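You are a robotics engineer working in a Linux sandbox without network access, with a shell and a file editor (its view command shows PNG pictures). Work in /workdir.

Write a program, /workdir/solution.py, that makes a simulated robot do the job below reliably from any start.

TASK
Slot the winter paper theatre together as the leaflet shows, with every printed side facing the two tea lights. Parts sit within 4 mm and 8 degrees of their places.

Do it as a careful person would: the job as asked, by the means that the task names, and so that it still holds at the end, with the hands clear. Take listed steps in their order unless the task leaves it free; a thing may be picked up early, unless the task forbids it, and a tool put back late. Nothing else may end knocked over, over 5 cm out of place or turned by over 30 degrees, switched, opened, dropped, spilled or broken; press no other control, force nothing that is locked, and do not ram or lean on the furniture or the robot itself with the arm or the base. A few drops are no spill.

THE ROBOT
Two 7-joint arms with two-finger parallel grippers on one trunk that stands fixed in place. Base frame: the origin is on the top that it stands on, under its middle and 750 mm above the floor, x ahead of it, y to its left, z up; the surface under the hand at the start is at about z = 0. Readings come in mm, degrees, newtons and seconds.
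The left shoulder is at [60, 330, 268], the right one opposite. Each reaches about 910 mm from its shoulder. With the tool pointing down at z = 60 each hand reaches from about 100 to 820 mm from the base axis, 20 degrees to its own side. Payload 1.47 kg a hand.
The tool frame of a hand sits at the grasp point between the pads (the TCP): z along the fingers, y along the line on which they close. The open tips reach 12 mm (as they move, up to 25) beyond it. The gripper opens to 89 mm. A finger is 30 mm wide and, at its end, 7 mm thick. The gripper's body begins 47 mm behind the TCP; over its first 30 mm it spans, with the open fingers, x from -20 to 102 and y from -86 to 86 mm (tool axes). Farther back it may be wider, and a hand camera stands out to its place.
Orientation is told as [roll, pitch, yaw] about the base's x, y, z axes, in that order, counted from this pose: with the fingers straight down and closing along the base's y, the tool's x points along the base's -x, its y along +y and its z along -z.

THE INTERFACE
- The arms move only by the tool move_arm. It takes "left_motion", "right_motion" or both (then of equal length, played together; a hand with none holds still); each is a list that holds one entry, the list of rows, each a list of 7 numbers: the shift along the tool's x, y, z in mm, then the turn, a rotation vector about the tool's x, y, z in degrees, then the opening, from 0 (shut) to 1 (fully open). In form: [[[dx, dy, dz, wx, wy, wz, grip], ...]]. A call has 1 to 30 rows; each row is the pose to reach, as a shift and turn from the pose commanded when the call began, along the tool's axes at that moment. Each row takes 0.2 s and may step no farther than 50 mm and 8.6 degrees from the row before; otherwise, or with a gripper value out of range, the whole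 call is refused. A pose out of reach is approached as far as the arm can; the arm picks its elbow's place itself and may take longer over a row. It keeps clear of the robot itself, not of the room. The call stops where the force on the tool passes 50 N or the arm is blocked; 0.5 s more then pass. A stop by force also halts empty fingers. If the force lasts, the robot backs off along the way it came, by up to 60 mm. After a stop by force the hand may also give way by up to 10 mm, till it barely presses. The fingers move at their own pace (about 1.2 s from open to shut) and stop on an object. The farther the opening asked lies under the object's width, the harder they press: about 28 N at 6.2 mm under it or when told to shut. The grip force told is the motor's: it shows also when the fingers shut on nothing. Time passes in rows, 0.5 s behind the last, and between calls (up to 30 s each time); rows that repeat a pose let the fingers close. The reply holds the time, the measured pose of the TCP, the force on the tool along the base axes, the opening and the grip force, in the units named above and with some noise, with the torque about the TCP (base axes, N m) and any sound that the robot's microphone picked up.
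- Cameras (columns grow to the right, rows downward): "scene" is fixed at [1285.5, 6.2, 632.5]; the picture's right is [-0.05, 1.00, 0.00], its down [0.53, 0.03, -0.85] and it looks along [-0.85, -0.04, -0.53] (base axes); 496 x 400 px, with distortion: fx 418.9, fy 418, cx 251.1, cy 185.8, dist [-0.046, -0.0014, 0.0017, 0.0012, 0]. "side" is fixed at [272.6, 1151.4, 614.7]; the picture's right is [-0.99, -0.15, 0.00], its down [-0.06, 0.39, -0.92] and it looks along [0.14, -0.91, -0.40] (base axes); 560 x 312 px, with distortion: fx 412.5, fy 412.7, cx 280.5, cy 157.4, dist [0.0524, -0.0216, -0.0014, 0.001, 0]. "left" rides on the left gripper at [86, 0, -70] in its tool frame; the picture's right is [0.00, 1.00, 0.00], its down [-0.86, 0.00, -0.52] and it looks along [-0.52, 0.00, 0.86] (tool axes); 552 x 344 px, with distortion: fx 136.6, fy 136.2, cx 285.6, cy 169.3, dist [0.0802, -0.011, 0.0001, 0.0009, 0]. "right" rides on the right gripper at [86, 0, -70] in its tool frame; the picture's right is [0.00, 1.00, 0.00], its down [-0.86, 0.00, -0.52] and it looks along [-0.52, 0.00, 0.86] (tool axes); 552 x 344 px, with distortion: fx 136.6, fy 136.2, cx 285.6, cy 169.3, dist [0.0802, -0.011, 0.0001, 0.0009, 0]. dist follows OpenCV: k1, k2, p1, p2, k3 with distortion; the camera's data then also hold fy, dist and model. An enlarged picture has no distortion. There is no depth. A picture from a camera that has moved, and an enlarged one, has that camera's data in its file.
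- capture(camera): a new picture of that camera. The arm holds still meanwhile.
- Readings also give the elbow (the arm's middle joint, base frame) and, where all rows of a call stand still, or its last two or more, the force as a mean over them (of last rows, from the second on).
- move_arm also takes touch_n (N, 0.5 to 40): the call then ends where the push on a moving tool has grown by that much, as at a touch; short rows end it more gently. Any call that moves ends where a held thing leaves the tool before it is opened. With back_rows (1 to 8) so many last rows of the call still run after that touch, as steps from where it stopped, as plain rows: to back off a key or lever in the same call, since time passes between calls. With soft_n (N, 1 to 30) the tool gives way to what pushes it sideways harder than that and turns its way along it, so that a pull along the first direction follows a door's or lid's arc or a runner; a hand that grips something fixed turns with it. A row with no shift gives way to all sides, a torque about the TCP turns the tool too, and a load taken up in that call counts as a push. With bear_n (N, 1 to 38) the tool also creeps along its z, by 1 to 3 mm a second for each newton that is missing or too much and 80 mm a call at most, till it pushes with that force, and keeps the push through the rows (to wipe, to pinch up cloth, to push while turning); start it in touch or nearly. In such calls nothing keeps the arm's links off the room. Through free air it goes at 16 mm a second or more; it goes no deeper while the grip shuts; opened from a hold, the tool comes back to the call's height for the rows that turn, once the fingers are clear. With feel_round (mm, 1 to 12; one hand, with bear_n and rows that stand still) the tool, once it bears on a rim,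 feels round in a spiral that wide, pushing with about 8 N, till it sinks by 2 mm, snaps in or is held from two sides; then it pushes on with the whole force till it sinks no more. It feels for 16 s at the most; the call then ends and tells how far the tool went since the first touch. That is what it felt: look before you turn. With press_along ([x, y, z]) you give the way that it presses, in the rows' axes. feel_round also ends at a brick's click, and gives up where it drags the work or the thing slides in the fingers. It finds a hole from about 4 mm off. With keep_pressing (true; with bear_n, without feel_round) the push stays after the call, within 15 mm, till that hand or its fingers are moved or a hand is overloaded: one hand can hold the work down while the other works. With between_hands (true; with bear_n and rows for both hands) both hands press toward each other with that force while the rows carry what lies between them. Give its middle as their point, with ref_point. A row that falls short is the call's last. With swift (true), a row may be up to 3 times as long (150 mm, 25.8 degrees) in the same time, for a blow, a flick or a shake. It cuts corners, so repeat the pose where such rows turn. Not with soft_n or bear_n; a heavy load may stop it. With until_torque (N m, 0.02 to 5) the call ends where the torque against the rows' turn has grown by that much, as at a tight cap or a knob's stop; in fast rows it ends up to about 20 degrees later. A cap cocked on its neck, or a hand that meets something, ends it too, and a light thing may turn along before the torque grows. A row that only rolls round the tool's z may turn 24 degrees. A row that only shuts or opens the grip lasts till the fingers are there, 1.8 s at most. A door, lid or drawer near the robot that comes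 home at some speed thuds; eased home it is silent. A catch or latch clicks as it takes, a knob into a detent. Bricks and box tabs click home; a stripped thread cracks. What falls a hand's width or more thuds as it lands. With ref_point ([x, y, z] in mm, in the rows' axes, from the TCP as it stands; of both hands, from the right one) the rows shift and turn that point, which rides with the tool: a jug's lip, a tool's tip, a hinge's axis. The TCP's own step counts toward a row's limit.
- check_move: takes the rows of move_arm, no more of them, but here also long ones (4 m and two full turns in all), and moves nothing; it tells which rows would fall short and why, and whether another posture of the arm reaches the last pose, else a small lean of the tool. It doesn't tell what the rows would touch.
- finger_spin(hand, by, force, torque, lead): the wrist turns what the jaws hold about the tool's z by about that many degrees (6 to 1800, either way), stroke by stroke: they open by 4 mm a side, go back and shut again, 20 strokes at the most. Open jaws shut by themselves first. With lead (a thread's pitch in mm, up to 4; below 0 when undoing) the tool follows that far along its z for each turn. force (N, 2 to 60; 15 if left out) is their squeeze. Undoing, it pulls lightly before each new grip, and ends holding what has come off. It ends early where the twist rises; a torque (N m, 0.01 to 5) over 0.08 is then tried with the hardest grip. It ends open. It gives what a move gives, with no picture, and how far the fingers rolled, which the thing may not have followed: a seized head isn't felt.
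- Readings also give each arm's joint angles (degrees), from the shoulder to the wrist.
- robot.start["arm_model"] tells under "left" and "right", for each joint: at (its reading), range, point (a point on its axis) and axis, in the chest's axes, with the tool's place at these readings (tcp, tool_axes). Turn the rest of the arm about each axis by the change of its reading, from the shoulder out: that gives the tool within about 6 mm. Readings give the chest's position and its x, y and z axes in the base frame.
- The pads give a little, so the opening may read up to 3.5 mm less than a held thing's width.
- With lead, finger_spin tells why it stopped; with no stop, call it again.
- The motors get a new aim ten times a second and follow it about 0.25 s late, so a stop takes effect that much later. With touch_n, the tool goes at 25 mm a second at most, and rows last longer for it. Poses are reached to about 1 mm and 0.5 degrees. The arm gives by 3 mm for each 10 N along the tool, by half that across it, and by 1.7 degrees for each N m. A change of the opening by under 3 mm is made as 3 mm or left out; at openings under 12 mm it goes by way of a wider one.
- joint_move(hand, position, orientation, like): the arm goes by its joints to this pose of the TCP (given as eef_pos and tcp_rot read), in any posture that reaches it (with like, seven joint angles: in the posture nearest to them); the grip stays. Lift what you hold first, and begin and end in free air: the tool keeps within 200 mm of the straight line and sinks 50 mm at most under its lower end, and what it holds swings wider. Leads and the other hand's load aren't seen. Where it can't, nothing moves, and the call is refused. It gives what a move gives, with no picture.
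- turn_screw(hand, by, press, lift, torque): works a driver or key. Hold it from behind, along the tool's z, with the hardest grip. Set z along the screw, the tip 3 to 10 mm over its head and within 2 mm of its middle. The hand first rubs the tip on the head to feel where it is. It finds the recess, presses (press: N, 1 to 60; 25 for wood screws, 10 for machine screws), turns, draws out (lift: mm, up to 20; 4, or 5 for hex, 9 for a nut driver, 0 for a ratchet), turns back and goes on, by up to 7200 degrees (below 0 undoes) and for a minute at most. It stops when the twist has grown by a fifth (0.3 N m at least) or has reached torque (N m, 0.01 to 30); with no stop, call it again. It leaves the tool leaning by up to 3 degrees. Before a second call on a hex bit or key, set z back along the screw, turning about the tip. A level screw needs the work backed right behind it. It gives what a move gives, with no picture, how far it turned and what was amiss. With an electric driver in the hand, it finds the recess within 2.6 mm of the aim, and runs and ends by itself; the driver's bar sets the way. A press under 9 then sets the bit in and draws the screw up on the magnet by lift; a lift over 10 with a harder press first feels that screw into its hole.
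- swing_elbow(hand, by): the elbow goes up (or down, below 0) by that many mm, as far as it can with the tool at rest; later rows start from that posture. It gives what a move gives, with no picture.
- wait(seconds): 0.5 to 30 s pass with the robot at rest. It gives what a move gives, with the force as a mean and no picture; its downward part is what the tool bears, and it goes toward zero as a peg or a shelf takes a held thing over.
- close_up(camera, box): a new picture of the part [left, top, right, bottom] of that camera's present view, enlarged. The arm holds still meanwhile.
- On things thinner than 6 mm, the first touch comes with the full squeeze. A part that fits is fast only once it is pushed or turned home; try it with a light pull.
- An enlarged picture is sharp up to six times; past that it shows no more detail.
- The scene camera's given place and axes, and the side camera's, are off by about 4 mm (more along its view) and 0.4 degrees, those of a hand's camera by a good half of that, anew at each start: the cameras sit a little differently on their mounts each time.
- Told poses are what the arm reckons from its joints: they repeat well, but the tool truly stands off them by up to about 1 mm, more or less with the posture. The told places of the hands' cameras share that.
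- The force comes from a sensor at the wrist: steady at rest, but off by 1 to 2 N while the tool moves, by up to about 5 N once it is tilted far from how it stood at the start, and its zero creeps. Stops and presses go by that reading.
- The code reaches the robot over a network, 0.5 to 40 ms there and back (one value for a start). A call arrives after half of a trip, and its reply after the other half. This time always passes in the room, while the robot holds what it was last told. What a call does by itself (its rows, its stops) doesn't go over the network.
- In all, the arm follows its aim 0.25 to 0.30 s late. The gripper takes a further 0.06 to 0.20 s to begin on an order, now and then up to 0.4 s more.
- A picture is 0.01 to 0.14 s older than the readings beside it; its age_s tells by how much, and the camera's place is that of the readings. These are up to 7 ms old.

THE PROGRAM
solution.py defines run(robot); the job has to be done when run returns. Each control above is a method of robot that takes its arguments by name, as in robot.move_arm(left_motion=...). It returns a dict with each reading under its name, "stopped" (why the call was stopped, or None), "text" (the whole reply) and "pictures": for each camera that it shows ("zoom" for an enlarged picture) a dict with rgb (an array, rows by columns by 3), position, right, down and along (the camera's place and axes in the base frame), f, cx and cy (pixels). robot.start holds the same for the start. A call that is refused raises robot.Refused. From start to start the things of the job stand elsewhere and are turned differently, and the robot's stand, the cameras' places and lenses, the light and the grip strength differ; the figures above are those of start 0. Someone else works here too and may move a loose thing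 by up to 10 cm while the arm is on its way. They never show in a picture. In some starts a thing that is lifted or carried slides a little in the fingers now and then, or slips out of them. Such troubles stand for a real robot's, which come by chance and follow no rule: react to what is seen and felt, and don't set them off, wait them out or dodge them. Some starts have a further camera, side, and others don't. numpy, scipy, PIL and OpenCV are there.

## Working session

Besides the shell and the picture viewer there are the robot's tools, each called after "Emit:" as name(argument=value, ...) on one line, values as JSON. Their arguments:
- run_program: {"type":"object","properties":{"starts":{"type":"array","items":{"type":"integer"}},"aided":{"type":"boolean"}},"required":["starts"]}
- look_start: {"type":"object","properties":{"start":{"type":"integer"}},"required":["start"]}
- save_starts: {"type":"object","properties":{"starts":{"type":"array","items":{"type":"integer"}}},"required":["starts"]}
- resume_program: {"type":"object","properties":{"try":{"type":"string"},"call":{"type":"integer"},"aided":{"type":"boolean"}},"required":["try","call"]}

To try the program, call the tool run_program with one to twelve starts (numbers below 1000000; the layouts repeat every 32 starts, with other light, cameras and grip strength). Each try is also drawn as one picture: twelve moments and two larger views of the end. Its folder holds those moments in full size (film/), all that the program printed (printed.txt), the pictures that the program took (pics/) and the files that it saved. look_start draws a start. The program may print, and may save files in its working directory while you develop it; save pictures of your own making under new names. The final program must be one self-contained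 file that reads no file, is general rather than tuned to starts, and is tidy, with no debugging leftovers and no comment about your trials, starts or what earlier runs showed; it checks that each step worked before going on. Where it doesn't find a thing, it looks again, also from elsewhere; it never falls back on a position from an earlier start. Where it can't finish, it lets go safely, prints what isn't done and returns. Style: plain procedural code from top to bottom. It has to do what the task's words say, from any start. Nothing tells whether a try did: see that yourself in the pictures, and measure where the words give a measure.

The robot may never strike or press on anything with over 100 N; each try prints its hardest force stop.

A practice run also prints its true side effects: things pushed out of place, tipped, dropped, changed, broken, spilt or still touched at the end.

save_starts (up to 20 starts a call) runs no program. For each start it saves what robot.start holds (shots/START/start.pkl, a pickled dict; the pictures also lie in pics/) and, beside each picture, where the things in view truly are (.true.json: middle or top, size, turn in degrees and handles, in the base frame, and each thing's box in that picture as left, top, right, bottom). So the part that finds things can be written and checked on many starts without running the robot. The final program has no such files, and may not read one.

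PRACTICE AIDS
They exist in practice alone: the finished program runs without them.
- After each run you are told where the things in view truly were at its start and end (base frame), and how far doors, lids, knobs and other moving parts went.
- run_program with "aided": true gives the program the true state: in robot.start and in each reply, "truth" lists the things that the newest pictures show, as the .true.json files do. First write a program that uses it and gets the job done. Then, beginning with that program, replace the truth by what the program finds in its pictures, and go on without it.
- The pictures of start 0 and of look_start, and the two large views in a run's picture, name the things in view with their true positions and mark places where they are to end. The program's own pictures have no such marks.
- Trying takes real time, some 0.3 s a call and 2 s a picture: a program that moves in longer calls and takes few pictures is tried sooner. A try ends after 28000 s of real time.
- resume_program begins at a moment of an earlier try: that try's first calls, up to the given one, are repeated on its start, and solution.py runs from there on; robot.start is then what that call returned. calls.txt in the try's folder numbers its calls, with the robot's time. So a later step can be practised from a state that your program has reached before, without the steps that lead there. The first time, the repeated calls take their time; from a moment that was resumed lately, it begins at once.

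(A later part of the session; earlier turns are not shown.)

```bash
cd /workdir && ls && cat build.sh && wc -l src/*.py dev/*.py
```

```text
__pycache__
build.sh
dev
mont.py
pics
runs
shots
solution.py
src
start0
truth.py
v
#!/bin/bash
cd /workdir
if [ "$1" = final ]; then cat src/*.py | grep -v '# debug$' > solution.py; else cat src/*.py dev/debug.py $1 > solution.py; fi
python -m py_compile solution.py && wc -l solution.py
    19 src/10_head.py
    89 src/20_geom.py
    38 src/22_kit.py
    43 src/23_shapes.py
    39 src/25_look.py
    33 src/30_find.py
   103 src/32_fit.py
    96 src/40_arm.py
   153 src/50_move.py
   298 src/55_see.py
   271 src/60_job.py
    35 dev/an.py
    61 dev/base0.py
    14 dev/cal1.py
    74 dev/debug.py
    44 dev/eng0.py
     5 dev/f1.py
    13 dev/f2.py
     9 dev/f3.py
    31 dev/f4.py
    14 dev/f5.py
    25 dev/kin0.py
    30 dev/lib.py
     9 dev/m1.py
    40 dev/m2.py
    16 dev/m3.py
     9 dev/m4.py
    12 dev/m5.py
    13 dev/m6.py
    12 dev/m7.py
    11 dev/mkres.py
     9 dev/s1.py
    14 dev/s2.py
    12 dev/s3.py
    11 dev/s4.py
    13 dev/s5.py
     6 dev/s6.py
    14 dev/t1.py
    19 dev/t2.py
    22 dev/t3.py
    15 dev/t4.py
    14 dev/t5.py
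    20 dev/x1.py
    42 dev/x2.py
    40 dev/x3.py
    25 dev/x4.py
    26 dev/x5.py
    42 dev/x6.py
  2003 total
```

```bash
cd /workdir && cat src/10_head.py src/20_geom.py src/22_kit.py src/23_shapes.py
```

```text
"""Slots the winter paper theatre together in the order of its leaflet.

Lengths are in mm and angles in degrees. A pose is a 4 x 4 matrix in the base frame. A card's own frame has its
origin in the middle of its lower edge, x along that edge, z up and the printed side toward -y. The front of the
stage, with the tea lights, is toward -y as well.
"""
from itertools import islice

import cv2
import numpy as np
from numpy.linalg import inv, norm
from scipy.optimize import least_squares
from scipy.spatial.transform import Rotation

HANDS = ("left", "right")


class Unfinished(Exception):
    """Why the job cannot go on."""


# ---------------------------------------------------------------- poses and pictures

def pose(x=0.0, y=0.0, z=0.0, yaw=0.0, pitch=0.0, roll=0.0):
    result = np.eye(4)
    result[:3, :3] = Rotation.from_euler("xyz", [roll, pitch, yaw], degrees=True).as_matrix()
    result[:3, 3] = x, y, z
    return result


def twist(six):
    """The pose made of a shift and a rotation vector."""
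    result = pose(*six[:3])
    result[:3, :3] = Rotation.from_rotvec(six[3:], degrees=True).as_matrix()
    return result


def untwist(frame):
    return np.r_[frame[:3, 3], Rotation.from_matrix(frame[:3, :3]).as_rotvec(degrees=True)]


def yaw_of(frame):
    return np.degrees(np.arctan2(-frame[0, 1], frame[1, 1]))


def at(frame, points):
    return np.asarray(points, float) @ frame[:3, :3].T + frame[:3, 3]


def grid(*axes):
    return np.stack(np.meshgrid(*axes, indexing="ij"), -1).reshape(-1, len(axes)).astype(float)


def span(reach, step):
    return np.arange(-round(reach / step), round(reach / step) + 1) * step


def ring(radius, z, count):
    angles = np.arange(count) * 2 * np.pi / count
    return np.c_[radius * np.cos(angles), radius * np.sin(angles), np.full(count, z)]


def as_view(picture):
    """A picture together with its camera's pose (x right, y down, z along the view)."""
    frame = pose(*picture["position"])
    frame[:3, :3] = Rotation.from_matrix(np.c_[picture["right"], picture["down"], picture["along"]]).as_matrix()
    return {**picture, "pose": frame, "rgb": picture["rgb"].astype(np.float32)}


def project(view, points):
    """Pixel columns and rows of points; what lies behind the camera falls outside the picture."""
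    to_camera = inv(view["pose"]).astype(np.float32)
    x, y, z = np.moveaxis(np.asarray(points, np.float32) @ to_camera[:3, :3].T + to_camera[:3, 3], -1, 0)
    ahead = z > 0.3 * np.abs(x) + 0.3 * np.abs(y)
    x, y = x / np.where(ahead, z, 1), y / np.where(ahead, z, 1)
    if view.get("dist") is not None:
        square = np.minimum(x * x + y * y, 6)
        scale = 1 + square * (float(view["dist"][0]) + square * float(view["dist"][1]))
        x, y = x * scale, y * scale
    return (np.where(ahead, float(view["f"]) * x + float(view["cx"]), np.float32(-99)),
            float(view.get("fy", view["f"])) * y + float(view["cy"]))


def sample(view, image, points):
    """The values of an image of that view where the points show; zero outside it."""
    columns, rows = (a.reshape(-1, a.shape[-1]) for a in project(view, points))
    return cv2.remap(image, columns, rows, cv2.INTER_LINEAR).reshape(points.shape[:-1] + image.shape[2:])


def in_view(view, points):
    columns, rows = project(view, points)
    height, width = view["rgb"].shape[:2]
    return (columns > 2) & (columns < width - 3) & (rows > 2) & (rows < height - 3)


def placed(frame, shifts, points):
    """The points of a thing at `frame` after each of the shifts (x, y, yaw) in its own axes."""
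    cos, sin = np.cos(np.radians(shifts[:, 2:])), np.sin(np.radians(shifts[:, 2:]))
    x, y, z = points.T
    moved = np.stack([shifts[:, :1] + cos * x - sin * y, shifts[:, 1:2] + sin * x + cos * y, z + 0 * cos], -1)
    return at(frame, moved)


def best_shifts(score, shifts, count=1):
    """The shifts that score highest, and their scores."""
    scores = np.concatenate([score(shifts[i:i + 4000]) for i in range(0, len(shifts), 4000)])
    order = np.argsort(-scores)[:count]
    return shifts[order], scores[order]


# ---------------------------------------------------------------- the kit

def card(rack, in_rack, on_stage, width, height, grip, sink=12, foot=20, jaws=(20, 0, 14)):
    """A card: where it stands in its rack (x, y, yaw) and on the stage (x, y, z, yaw), its size, how high over its
    lower edge the finger tips take it, how deep it sinks into its place, the width of its foot, and the jaws'
    opening to come over it, to hold it and to let it go."""
    return {"rack": rack, "in_rack": pose(*in_rack[:2], 5, in_rack[2]), "on_stage": pose(*on_stage), "width": width,
            "height": height, "grip": grip, "sink": sink, "foot": foot, "jaws": jaws}


def panel(in_rack, on_stage):
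    return card("panel rack", (0, in_rack, 0), (0, on_stage, 6), 150, 112, 92, foot=150)


# All parts, in the order of the leaflet.
CARDS = {
    "cottage": card("figure rack", (-35, -23.5, 0), (22, 70, 6), 42, 64, 32),
    "deer": card("figure rack", (35, -23.5, 0), (-16, 40, 6), 42, 58, 26),
    "fox": card("figure rack", (0, -78.5, 0), (26, 10, 6), 44, 48, 24),
    "snowman": card("figure rack", (65, -78.5, 0), (-40, -20, 6), 24, 57, 28),
    "night sky": panel(80, 85),
    "hill": panel(-40, 55),
    "forest": panel(40, 25),
    "icicles": panel(-80, -5),
    "curtain": panel(0, -35),
    "first comb": card("panel rack", (154, 0, 90), (-64, 25, 102, 90), 140, 30, 18.5, 16, 140),
    "second comb": card("panel rack", (118, 0, 90), (64, 25, 102, 90), 140, 30, 18.5, 16, 140),
    "moon crest": card("figure rack", (0, 78.5, 0), (0, 85, 120), 146, 48, 11, foot=146),
    "star crest": card("figure rack", (0, 31.5, 0), (0, -35, 120), 146, 45, 13, foot=146),
    "sleigh": card("figure rack", (-65, -78.5, 0), (0, -70, 6), 42, 35, 18.5, jaws=(52, 35, 46)),
}
LIGHTS = {name: {"on_stage": pose(x, -70, 12), "height": 35, "grip": 7, "sink": 6, "jaws": (52, 31.5, 45)}
          for name, x in (("first tea light", -62), ("second tea light", 62))}
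PARTS = {**CARDS, **LIGHTS}
PANELS = ("night sky", "hill", "forest", "icicles", "curtain")
COMBS = ("first comb", "second comb")


def polygon(*numbers):
    return np.reshape(numbers, (-1, 2)).astype(float)


def mirrored(*numbers):
    """The corners of a symmetric outline, from those of its right half."""
    return np.r_[polygon(*numbers), polygon(*numbers)[::-1] * [-1, 1]]


TAB = (-10, 12, -10, 2, -8.5, 0, 8.5, 0, 10, 2, 10, 12)
CREST_FOOT = (60, 0, 62.3, 3, 62.3, 6, 65.7, 6, 65.7, 3, 68, 0, 73, 0, 73, 14)
PANEL = mirrored(73.5, 0, 75, 2, 75, 112, 68.5, 112, 65.7, 109, 65.7, 104, 62.3, 104, 62.3, 109, 59.5, 112)
COMB = mirrored(1.7, 8, 1.7, 3, 4, 0, 26, 0, 28.3, 3, 28.3, 8, 31.7, 8, 31.7, 3, 34, 0, 56, 0, 58.3, 3, 58.3, 8, 61.7, 8,
                61.7, 3, 64, 0, 70, 0, 70, 30, 64, 30, 61.7, 27, 61.7, 24, 58.3, 24, 58.3, 27, 56, 30)

# Each card's outline as corners (x, z), anticlockwise from the front, and then its window, clockwise.
SHAPES = {
    "cottage": [polygon(*TAB, 17, 12, 17, 42, 21, 42, 13, 51, 13, 62, 7, 62, 7, 57.5, 0, 64, -21, 42, -17, 42, -17, 12)],
    "deer": [polygon(*TAB, 15, 12, 15, 15, 13, 15, 14, 33, 17, 39, -4, 38, -7, 47, -2, 57, -6, 57, -10, 51.5, -13, 58,
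                     -17, 57, -13.5, 48, -21, 44, -20, 41, -13, 41, -11, 15, -15, 15, -15, 12),
             polygon(-7, 15, -6, 27, 7, 27, 9, 15)],
    "fox": [polygon(*TAB, 13, 12, 20, 20, 20, 33, 14, 28, 10, 20.5, 6, 30, 1, 36, 2, 48, -3, 43, -8, 43, -13, 48,
                    -13, 38, -9, 32, -12, 12)],
    "snowman": [mirrored(*TAB[6:], 12, 12, 12, 15, 8, 15, 10.5, 18, 12, 24, 10.5, 30, 5.5, 36, 8, 41, 5.5, 47, 9, 47,
                         9, 49.5, 5, 49.5, 5, 57)],
    "night sky": [PANEL],
    "hill": [PANEL, polygon(-62, 98, 62, 98, 62, 47, 40, 29, 9, 27, -15, 37, -40, 53, -62, 61)],
    "forest": [PANEL, polygon(-62, 98, 62, 98, 62, 67, 56, 82, 47, 60, 51, 60, 43.5, 42, 48, 42, 40.5, 25, -38, 25,
                              -46, 44, -41, 44, -49.5, 65, -45.5, 65, -55, 90, -62, 72)],
    "icicles": [PANEL, polygon(-62, 98, -43, 98, -38, 82, -33, 98, -29, 98, -24, 88, -19, 98, -13, 98, -8, 86, -3, 98,
                               9, 98, 14, 90, 19, 98, 25, 98, 30, 84, 35, 98, 62, 98, 62, 34, 48, 28, 24, 22, -22, 22.5,
                               -62, 33)],
    "curtain": [PANEL, mirrored(55, 20.5, 59, 48, 55, 70, 42, 88, 22, 95, 1, 97)[::-1]],
    "first comb": [COMB],
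    "second comb": [COMB],
    "moon crest": [np.r_[np.roll(mirrored(*CREST_FOOT), 8, 0), polygon(
        42, 14, 47, 21, 48, 28, 47, 35, 43, 41, 37, 45, 29, 46.5, 34, 40, 35.5, 33, 31, 23.5, 26, 20.5, 20, 19.5, 13, 21,
        18, 14, 10, 14, 8, 18, 2, 21, -6, 22, -16, 20.5, -24, 24.5, -34, 26, -44, 25, -52, 20.5, -54.5, 14)]],
    "star crest": [mirrored(*CREST_FOOT, 48, 14, 22, 22, 9, 22, 8.5, 25, 16, 33, 5, 35, 0.1, 45)],
    "sleigh": [polygon(*TAB, 17, 12, 22, 18, 21, 30, 16, 30, 12, 24, -6, 24, -11, 34, -20, 35, -16, 18, -19, 12)],
}
```

```bash
cd /workdir && cat src/25_look.py src/30_find.py src/32_fit.py src/40_arm.py
```

```text
LEAFLET_LEAN = pose(z=4, roll=-30)

# The wooden plates of the racks, in which the cards stand: middle (x, y) and half sizes.
PLATES = {"figure rack": [(0, 0, 85, 95)], "panel rack": [(0, 0, 83, 100), (136, 0, 30, 80)]}
FIGURE_TRAY = ((-118, 147), (-193, 108))

# Colours as log(red / green), log(blue / green) and log(green), each less that of the table top: mean and spread.
COLOURS = {
    "white": ((0.0, 0.01, 0.1), (0.035, 0.045, 0.22)),
    "blue": ((-0.1, 0.13, -0.05), (0.045, 0.06, 0.25)),
    "lilac": ((0.01, 0.12, 0.0), (0.035, 0.045, 0.2)),
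    "wood": ((0.13, -0.26, -0.12), (0.06, 0.11, 0.25)),
    "flame": ((0.05, -0.27, 0.0), (0.04, 0.1, 0.2)),
    "navy": ((-0.2, 0.55, -1.3), (0.2, 0.25, 0.6)),
}

# Where each thing shows a colour, in its own frame: (colour, weight, points). A weight below 0 forbids the colour.
MARKS = {
    "stage": [
        ("blue", 0.6, grid(span(84, 28), span(90, 30), [18])),
        ("blue", -0.6, np.r_[grid([-116, 116], span(90, 30), [0]), grid(span(90, 30), [-121, 121], [0])])],
    "figure rack": [
        ("wood", 0.5, grid(span(76, 38), [-87, -50, 5, 55, 88], [13])),
        ("lilac", 0.3, np.r_[grid([-100, 100, 130], span(90, 45), [5]), grid(span(90, 45), [-110, -175], [5])]),
        ("white", 0.2, np.r_[grid([-135, 165], span(90, 45) - 40, [0]), grid(span(90, 45), [-212, 128], [0])])],
    "panel rack": [
        ("wood", 0.4, np.r_[grid([-79, 79], [-94, -60, -20, 20, 60, 94], [13]), grid([136], span(70, 20), [13])]),
        ("lilac", 0.4, np.r_[grid(span(110, 37) + 45, [-118, 122, 155], [5]), grid([95], span(90, 45), [5])]),
        ("white", 0.2, np.r_[grid([-108, 198], span(120, 40) + 20, [0]), grid(span(90, 45) + 45, [-150, 190], [0])])],
    "leaflet": [
        ("white", 0.7, at(LEAFLET_LEAN, np.r_[grid(span(200, 100), [0], [28, 50, 115, 140, 200, 235]),
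                                              grid([-150, -50, 50, 150], [0], [5, 172]),
                                              grid([100, 150, 195], [0], [290])])),
        ("white", -0.7, at(LEAFLET_LEAN, grid([-162, -138, -62, -38, 38, 62, 138, 162], [0],
                                              [35, 55, 120, 140, 207, 225])))],
    "tea light": [("flame", 0.5, ring(1.5, 25, 4)), ("white", 1.0, ring(12, 19, 12))],
}
NIGHT_SKY_MARK = ("navy", 0.25, grid(span(60, 20), [80], [92, 108]))


# ---------------------------------------------------------------- finding things roughly, by colour

def colour_maps(view):
    """For each named colour, how well each pixel matches it, with the table top taken as white."""
    logs = np.log(cv2.GaussianBlur(view["rgb"], (0, 0), 0.7) + 3)
    tones = np.dstack([logs[..., 0] - logs[..., 1], logs[..., 2] - logs[..., 1], logs[..., 1]])
    top = grid(np.arange(50, 750, 15), np.arange(-650, 650, 15), [0])
    seen = sample(view, tones, top[None])[0][in_view(view, top)]
    seen = seen[seen[:, 2] >= np.percentile(seen[:, 2], 90) - 0.4]
    company = (norm((seen[::4, None] - seen[None]) / [0.025, 0.025, 0.15], axis=2) < 1).sum(1)
    tones -= seen[::4][company.argmax()]
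    return {name: np.exp(-0.5 * (((tones - mean) / spread) ** 2).sum(2)).astype(np.float32)
            for name, (mean, spread) in COLOURS.items()}


def find_by_colour(view, marks, around, reach, taken=(), apart=260, step=16, yaws=range(0, 360, 10)):
    """The pose near `around` at which a thing's coloured marks fit the view best, and how well (0 to 1)."""
    maps = colour_maps(view)

    def score(shifts):
        shares = [sample(view, maps[colour], placed(around, shifts, points)).mean(1) for colour, _, points in marks]
        return np.prod([(share if mark[1] > 0 else 1 - share) ** abs(mark[1]) for share, mark in zip(shares, marks)], 0)

    shifts = grid(span(reach, step), span(reach, step), yaws)
    for other in taken:
        shifts = shifts[norm(shifts[:, :2] - (inv(around) @ other)[:2, 3], axis=1) > apart]
    shifts, _ = best_shifts(score, shifts, 30)
    for size, count in ((step / 2, 10), (step / 4, 5), (step / 8, 1)):
        nearby = grid(span(2, 1), span(2, 1), span(1, 0.5) * (len(yaws) > 1)) * size
        shifts, scores = best_shifts(score, np.unique((shifts[:, None] + nearby).reshape(-1, 3), axis=0), count)
    return around @ pose(*shifts[0, :2], 0, shifts[0, 2]), scores[0]


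# ---------------------------------------------------------------- measuring things exactly, by their edges

BRIGHTER, WARMER = np.ones(3) / 3, np.array([1.0, 0, -1])


def outline(corners, tint, spacing=3.0, face=(0, 0, 1)):
    """Samples along a line of corners, each with its point, its normal (to the right, seen from `face`), its
    direction, and the tint: the weights of red, green and blue that step up by 1 or more along that normal."""
    samples = []
    for start, end in zip(np.array(corners[:-1], float), np.array(corners[1:], float)):
        along, count = (end - start) / norm(end - start), max(1, round(norm(end - start) / spacing))
        samples += [(start + (end - start) * (i + 0.5) / count, np.cross(along, face), along, tint)
                    for i in range(count)]
    return np.array(samples)


def rectangle(x, y, z, half_x, half_y, tint, spacing=3.0):
    corners = [(x + i * half_x, y + j * half_y, z) for i, j in ((-1, -1), (1, -1), (1, 1), (-1, 1), (-1, -1))]
    return outline(corners, tint, spacing)


def plate_edges(eye, x, y, top, bottom, half_x, half_y, tint):
    """A plate's silhouette from `eye`: the upper edge of the far sides and the lower edge of the near ones."""
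    samples = rectangle(x, y, top, half_x, half_y, tint)
    samples[((eye - samples[:, 0]) * samples[:, 1]).sum(1) > 0, 0, 2] = bottom
    return samples


def hidden(eye, points, boxes):
    """Which of the points lie behind one of the boxes."""
    boxes = np.asarray(boxes)
    start = np.einsum("bi,bij->bj", eye - boxes[:, :3, 3], boxes[:, :3, :3])
    way = np.einsum("ni,bij->nbj", points - eye, boxes[:, :3, :3]) + 1e-9
    ends = np.array([(side * (boxes[:, 3, :3] + 1.5) - start) / way for side in (-1, 1)])
    enter, leave = ends.min(0).max(2), ends.max(0).min(2)
    return ((enter < leave) & (enter > 0) & (enter < 1)).any(1)


def edge_score(view, frame, edges, shifts, width):
    """For each shift of the thing, the mean evidence for its edges, from -1 to 1."""
    inner, outer = (sample(view, view["rgb"], placed(frame, shifts, edges[:, 0] + side * width * edges[:, 1]))
                    for side in (-1, 1))
    return np.clip(((outer - inner) * edges[:, 3]).sum(2) / 2, -1, 1).mean(1)


def edge_offsets(view, frame, edges, reach):
    """How far along its normal each edge shows from its place, and whether it shows at all."""
    steps = span(reach + 0.75, 0.15)
    profile = sum(sample(view, view["rgb"], at(frame, (edges[:, 0] + i * edges[:, 2])[:, None]
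                                                + steps[:, None] * edges[:, None, 1])) for i in (-0.8, 0, 0.8))
    profile = cv2.GaussianBlur((profile * edges[:, None, 3]).sum(2) / 3, (5, 1), 1.2)
    rise = profile[:, 8:] - profile[:, :-8]
    peak, rows = rise[:, 1:-1].argmax(1) + 1, np.arange(len(edges))
    before, top, after = (rise[rows, peak + i] for i in (-1, 0, 1))
    offsets = steps[peak + 4] + 0.15 * np.clip((before - after) / (2 * (before - 2 * top + after) - 1e-9), -1, 1)
    return offsets, (top > 0.5) & (top >= np.maximum(before, after))


def offset_slopes(view, frame, edges, moved):
    """How the edges' offsets grow with a twist of the frame `moved`, were the edges to go with it."""
    points, normals, alongs = at(frame, edges[:, 0]), edges[:, 1] @ frame[:3, :3].T, edges[:, 2] @ frame[:3, :3].T
    planes = np.cross(alongs, points - view["pose"][:3, 3])
    planes /= (planes * normals).sum(1, keepdims=True)
    return np.c_[planes @ moved[:3, :3], np.radians(np.cross(points - moved[:3, 3], planes) @ moved[:3, :3])]


def solve_robustly(slopes, offsets, expected, spreads, scale):
    """The change that explains most of the offsets, held toward `expected` where they tell little."""
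    change = np.zeros(slopes.shape[1])
    for wide in (4, 2, 1, 1, 1):
        weights = 1 / (1 + ((offsets - slopes @ change) / (wide * scale)) ** 2) ** 2
        change = np.linalg.solve(slopes.T * weights @ slopes + np.diag(1 / np.square(spreads)),
                                 slopes.T * weights @ offsets + expected / np.square(spreads))
    return change


def search_edges(view, frame, edges, reach, turn, step=2.0):
    """The pose within `reach` and `turn` of the frame at which the edges show best, and their score."""
    shifts = grid(span(reach, step), span(reach, step), span(turn, 1.2))
    shifts, _ = best_shifts(lambda rows: edge_score(view, frame, edges[::2], rows, 0.85 * step), shifts, 5)
    nearby = grid(span(2, 1) * 0.375 * step, span(2, 1) * 0.375 * step, span(0.8, 0.4) * (turn > 0))
    shifts, scores = best_shifts(lambda rows: edge_score(view, frame, edges, rows, step / 2),
                                 (shifts[:, None] + nearby).reshape(-1, 3))
    return frame @ pose(*shifts[0, :2], 0, shifts[0, 2]), scores[0]


def fit_edges(view, frame, edges, spreads, height=None):
    """Refines a pose so that the edges fit, as far as the spreads allow; a thing that stands is held to `height`."""
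    for reach in (1.8, 1.2, 0.9):
        offsets, seen = edge_offsets(view, frame, edges, reach)
        expected = [0, 0, 0 if height is None else height - frame[2, 3], 0, 0, 0]
        slopes = offset_slopes(view, frame, edges, frame)
        frame = frame @ twist(solve_robustly(slopes[seen], offsets[seen], expected, spreads, 0.4))
    return frame


def borne_out(view, frame, edges):
    """The share of the edges that show at their places, across x or across y, whichever is less."""
    offsets, seen = edge_offsets(view, frame, edges, 0.9)
    weights = edges[:, 1, :2] ** 2
    return (weights[seen & (np.abs(offsets) < 0.7)].sum(0) / (weights.sum(0) + 3)).min()


# ---------------------------------------------------------------- the arm and what it may touch

DOWN = np.diag([-1.0, 1.0, -1.0, 1.0])


def forward(arm, joints):
    """For rows of joint angles: the tool's poses, and a point on each joint's axis and its direction."""
    turn, shift = np.tile(np.eye(3), (len(joints), 1, 1)), np.tile(arm["chest"], (len(joints), 1))
    points, axes = [], []
    for i, change in enumerate((joints - arm["at"]).T):
        points.append(turn @ arm["point"][i] + shift)
        axes.append(turn @ arm["axis"][i])
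        step = Rotation.from_rotvec(axes[i] * change[:, None], degrees=True).as_matrix()
        turn, shift = step @ turn, (step @ (shift - points[i])[..., None])[..., 0] + points[i]
    tools = np.tile(np.eye(4), (len(joints), 1, 1))
    tools[:, :3, :3], tools[:, :3, 3] = turn @ arm["tool_axes"].T, turn @ arm["tcp"] + shift
    return tools, np.stack(points, 1), np.stack(axes, 1)


def solve_joints(arm, tools):
    """Elbow-up joint angles for the tool poses, and the room that each leaves to the arm's limits in degrees."""
    tools = np.asarray(tools)
    side = -np.sign(arm["point"][0, 1])
    bearing = np.degrees(np.arctan2(*(tools[:, :2, 3] - arm["point"][0, :2]).T[::-1]))
    yaws = np.array([yaw_of(tool) for tool in tools])
    joints = np.tile([0.0, 10, 0, 90, 0, 80, 0], (len(tools), 1))
    joints[:, 0], joints[:, 6] = side * bearing, -side * ((yaws - bearing) % 360 - 180)
    free = [0, 1, 3, 4, 5, 6]
    for _ in range(18):
        now, points, axes = forward(arm, joints)
        turn = Rotation.from_matrix(tools[:, :3, :3] @ now[:, :3, :3].transpose(0, 2, 1)).as_rotvec()
        miss = np.c_[tools[:, :3, 3] - now[:, :3, 3], 200 * turn]
        slopes = np.dstack([np.cross(axes, now[:, None, :3, 3] - points), 200 * axes])[:, free]
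        step = np.linalg.solve(slopes @ slopes.transpose(0, 2, 1) + 200 * np.eye(6), slopes @ miss[..., None])
        joints[:, free] += np.degrees(np.clip(step[..., 0], -0.3, 0.3))
    joints[:, 6] = (joints[:, 6] + 180) % 360 - 180
    room = np.minimum(joints - arm["range"][:, 0], arm["range"][:, 1] - joints).min(1)
    room = np.minimum(room, np.minimum(joints[:, 3] - 28, joints[:, 5] - 10))
    return joints, np.where(norm(miss, axis=1) < 1, room, -norm(miss, axis=1))


def box(frame, x, y, z):
    """A box that spans these ranges of the frame: its pose, with its half sizes in the last row."""
    result = frame @ pose(np.mean(x), np.mean(y), np.mean(z))
    result[3, :3] = np.ptp([x, y, z], axis=1) / 2
    return result


def card_box(name, frame):
    half = CARDS[name]["width"] / 2
    return box(frame, (-half, half), (-1.5, 1.5), (0, CARDS[name]["height"]))


def tip_reach(width):
    """How far the finger tips stand beyond the TCP at this opening."""
    return np.sqrt(55 ** 2 - (width / 2 - 8.6) ** 2) - 30


def hand_boxes(tool, width):
    tip, half = tip_reach(width), width / 2
    boxes = [box(tool, (-20, 20), (-max(52, half + 42), max(52, half + 42)), (-50, tip - 58)),
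             box(tool, (-38, 38), (-52, 52), (-150, -47)),
             box(tool, (-58, 0), (-25, 25), (-122, -78)),
             box(tool, (0, 102), (-24, 24), (-92, -53))]
    for side in (-1, 1):
        for thick, back, front in ((7, 12, 0), (12, 34, 12), (18, 60, 34)):
            boxes.append(box(tool, (-15.5, 15.5), (side * half, side * (half + thick)), (tip - back, tip - front)))
    return boxes


def box_gap(ones, others):
    """The least gap between two sets of boxes, along the axes that part them; negative where they overlap."""
    a, b = np.asarray(ones)[:, None], np.asarray(others)[None]
    a_axes, b_axes = np.broadcast_arrays(a[..., :3, :3].swapaxes(2, 3), b[..., :3, :3].swapaxes(2, 3))
    crossed = np.cross(a_axes[:, :, :, None], b_axes[:, :, None]).reshape(*a_axes.shape[:2], 9, 3)
    axes = np.concatenate([a_axes, b_axes, crossed / (norm(crossed, axis=3, keepdims=True) + 1e-9)], 2)
    gaps = (np.abs(axes @ (a - b)[..., :3, 3:])[..., 0] - (np.abs(axes @ a[..., :3, :3]) * a[..., 3:, :3]).sum(3)
            - (np.abs(axes @ b[..., :3, :3]) * b[..., 3:, :3]).sum(3))
    return np.where(norm(axes, axis=3) > 0.9, gaps, -np.inf).max(2).min()


def arm_gaps(arm, joints, boxes):
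    """For rows of joint angles, the least gap between the arm's links and the boxes."""
    tools, points, axes = forward(arm, joints)
    bend = points[:, 4] + axes[:, 4] * ((points[:, 3] - points[:, 4]) * axes[:, 4]).sum(1)[:, None]
    wrist = tools[:, :3, 3] - 247 * tools[:, :3, 2]
    links = ((points[:, 1], points[:, 2], 76), (points[:, 2], points[:, 3], 70), (points[:, 3], bend, 60),
             (bend, points[:, 4], 58), (points[:, 4], wrist, 62), (wrist, wrist + 110 * tools[:, :3, 2], 52))
    boxes = np.asarray(boxes)
    gaps = []
    for start, end, radius in links:
        inside = np.einsum("snbi,bij->snbj", np.linspace(start, end, 16)[:, :, None] - boxes[:, :3, 3], boxes[:, :3, :3])
        gaps.append(norm(np.maximum(np.abs(inside) - boxes[:, 3, :3], 0), axis=3).min((0, 2)) - radius)
    return np.min(gaps, 0)
```

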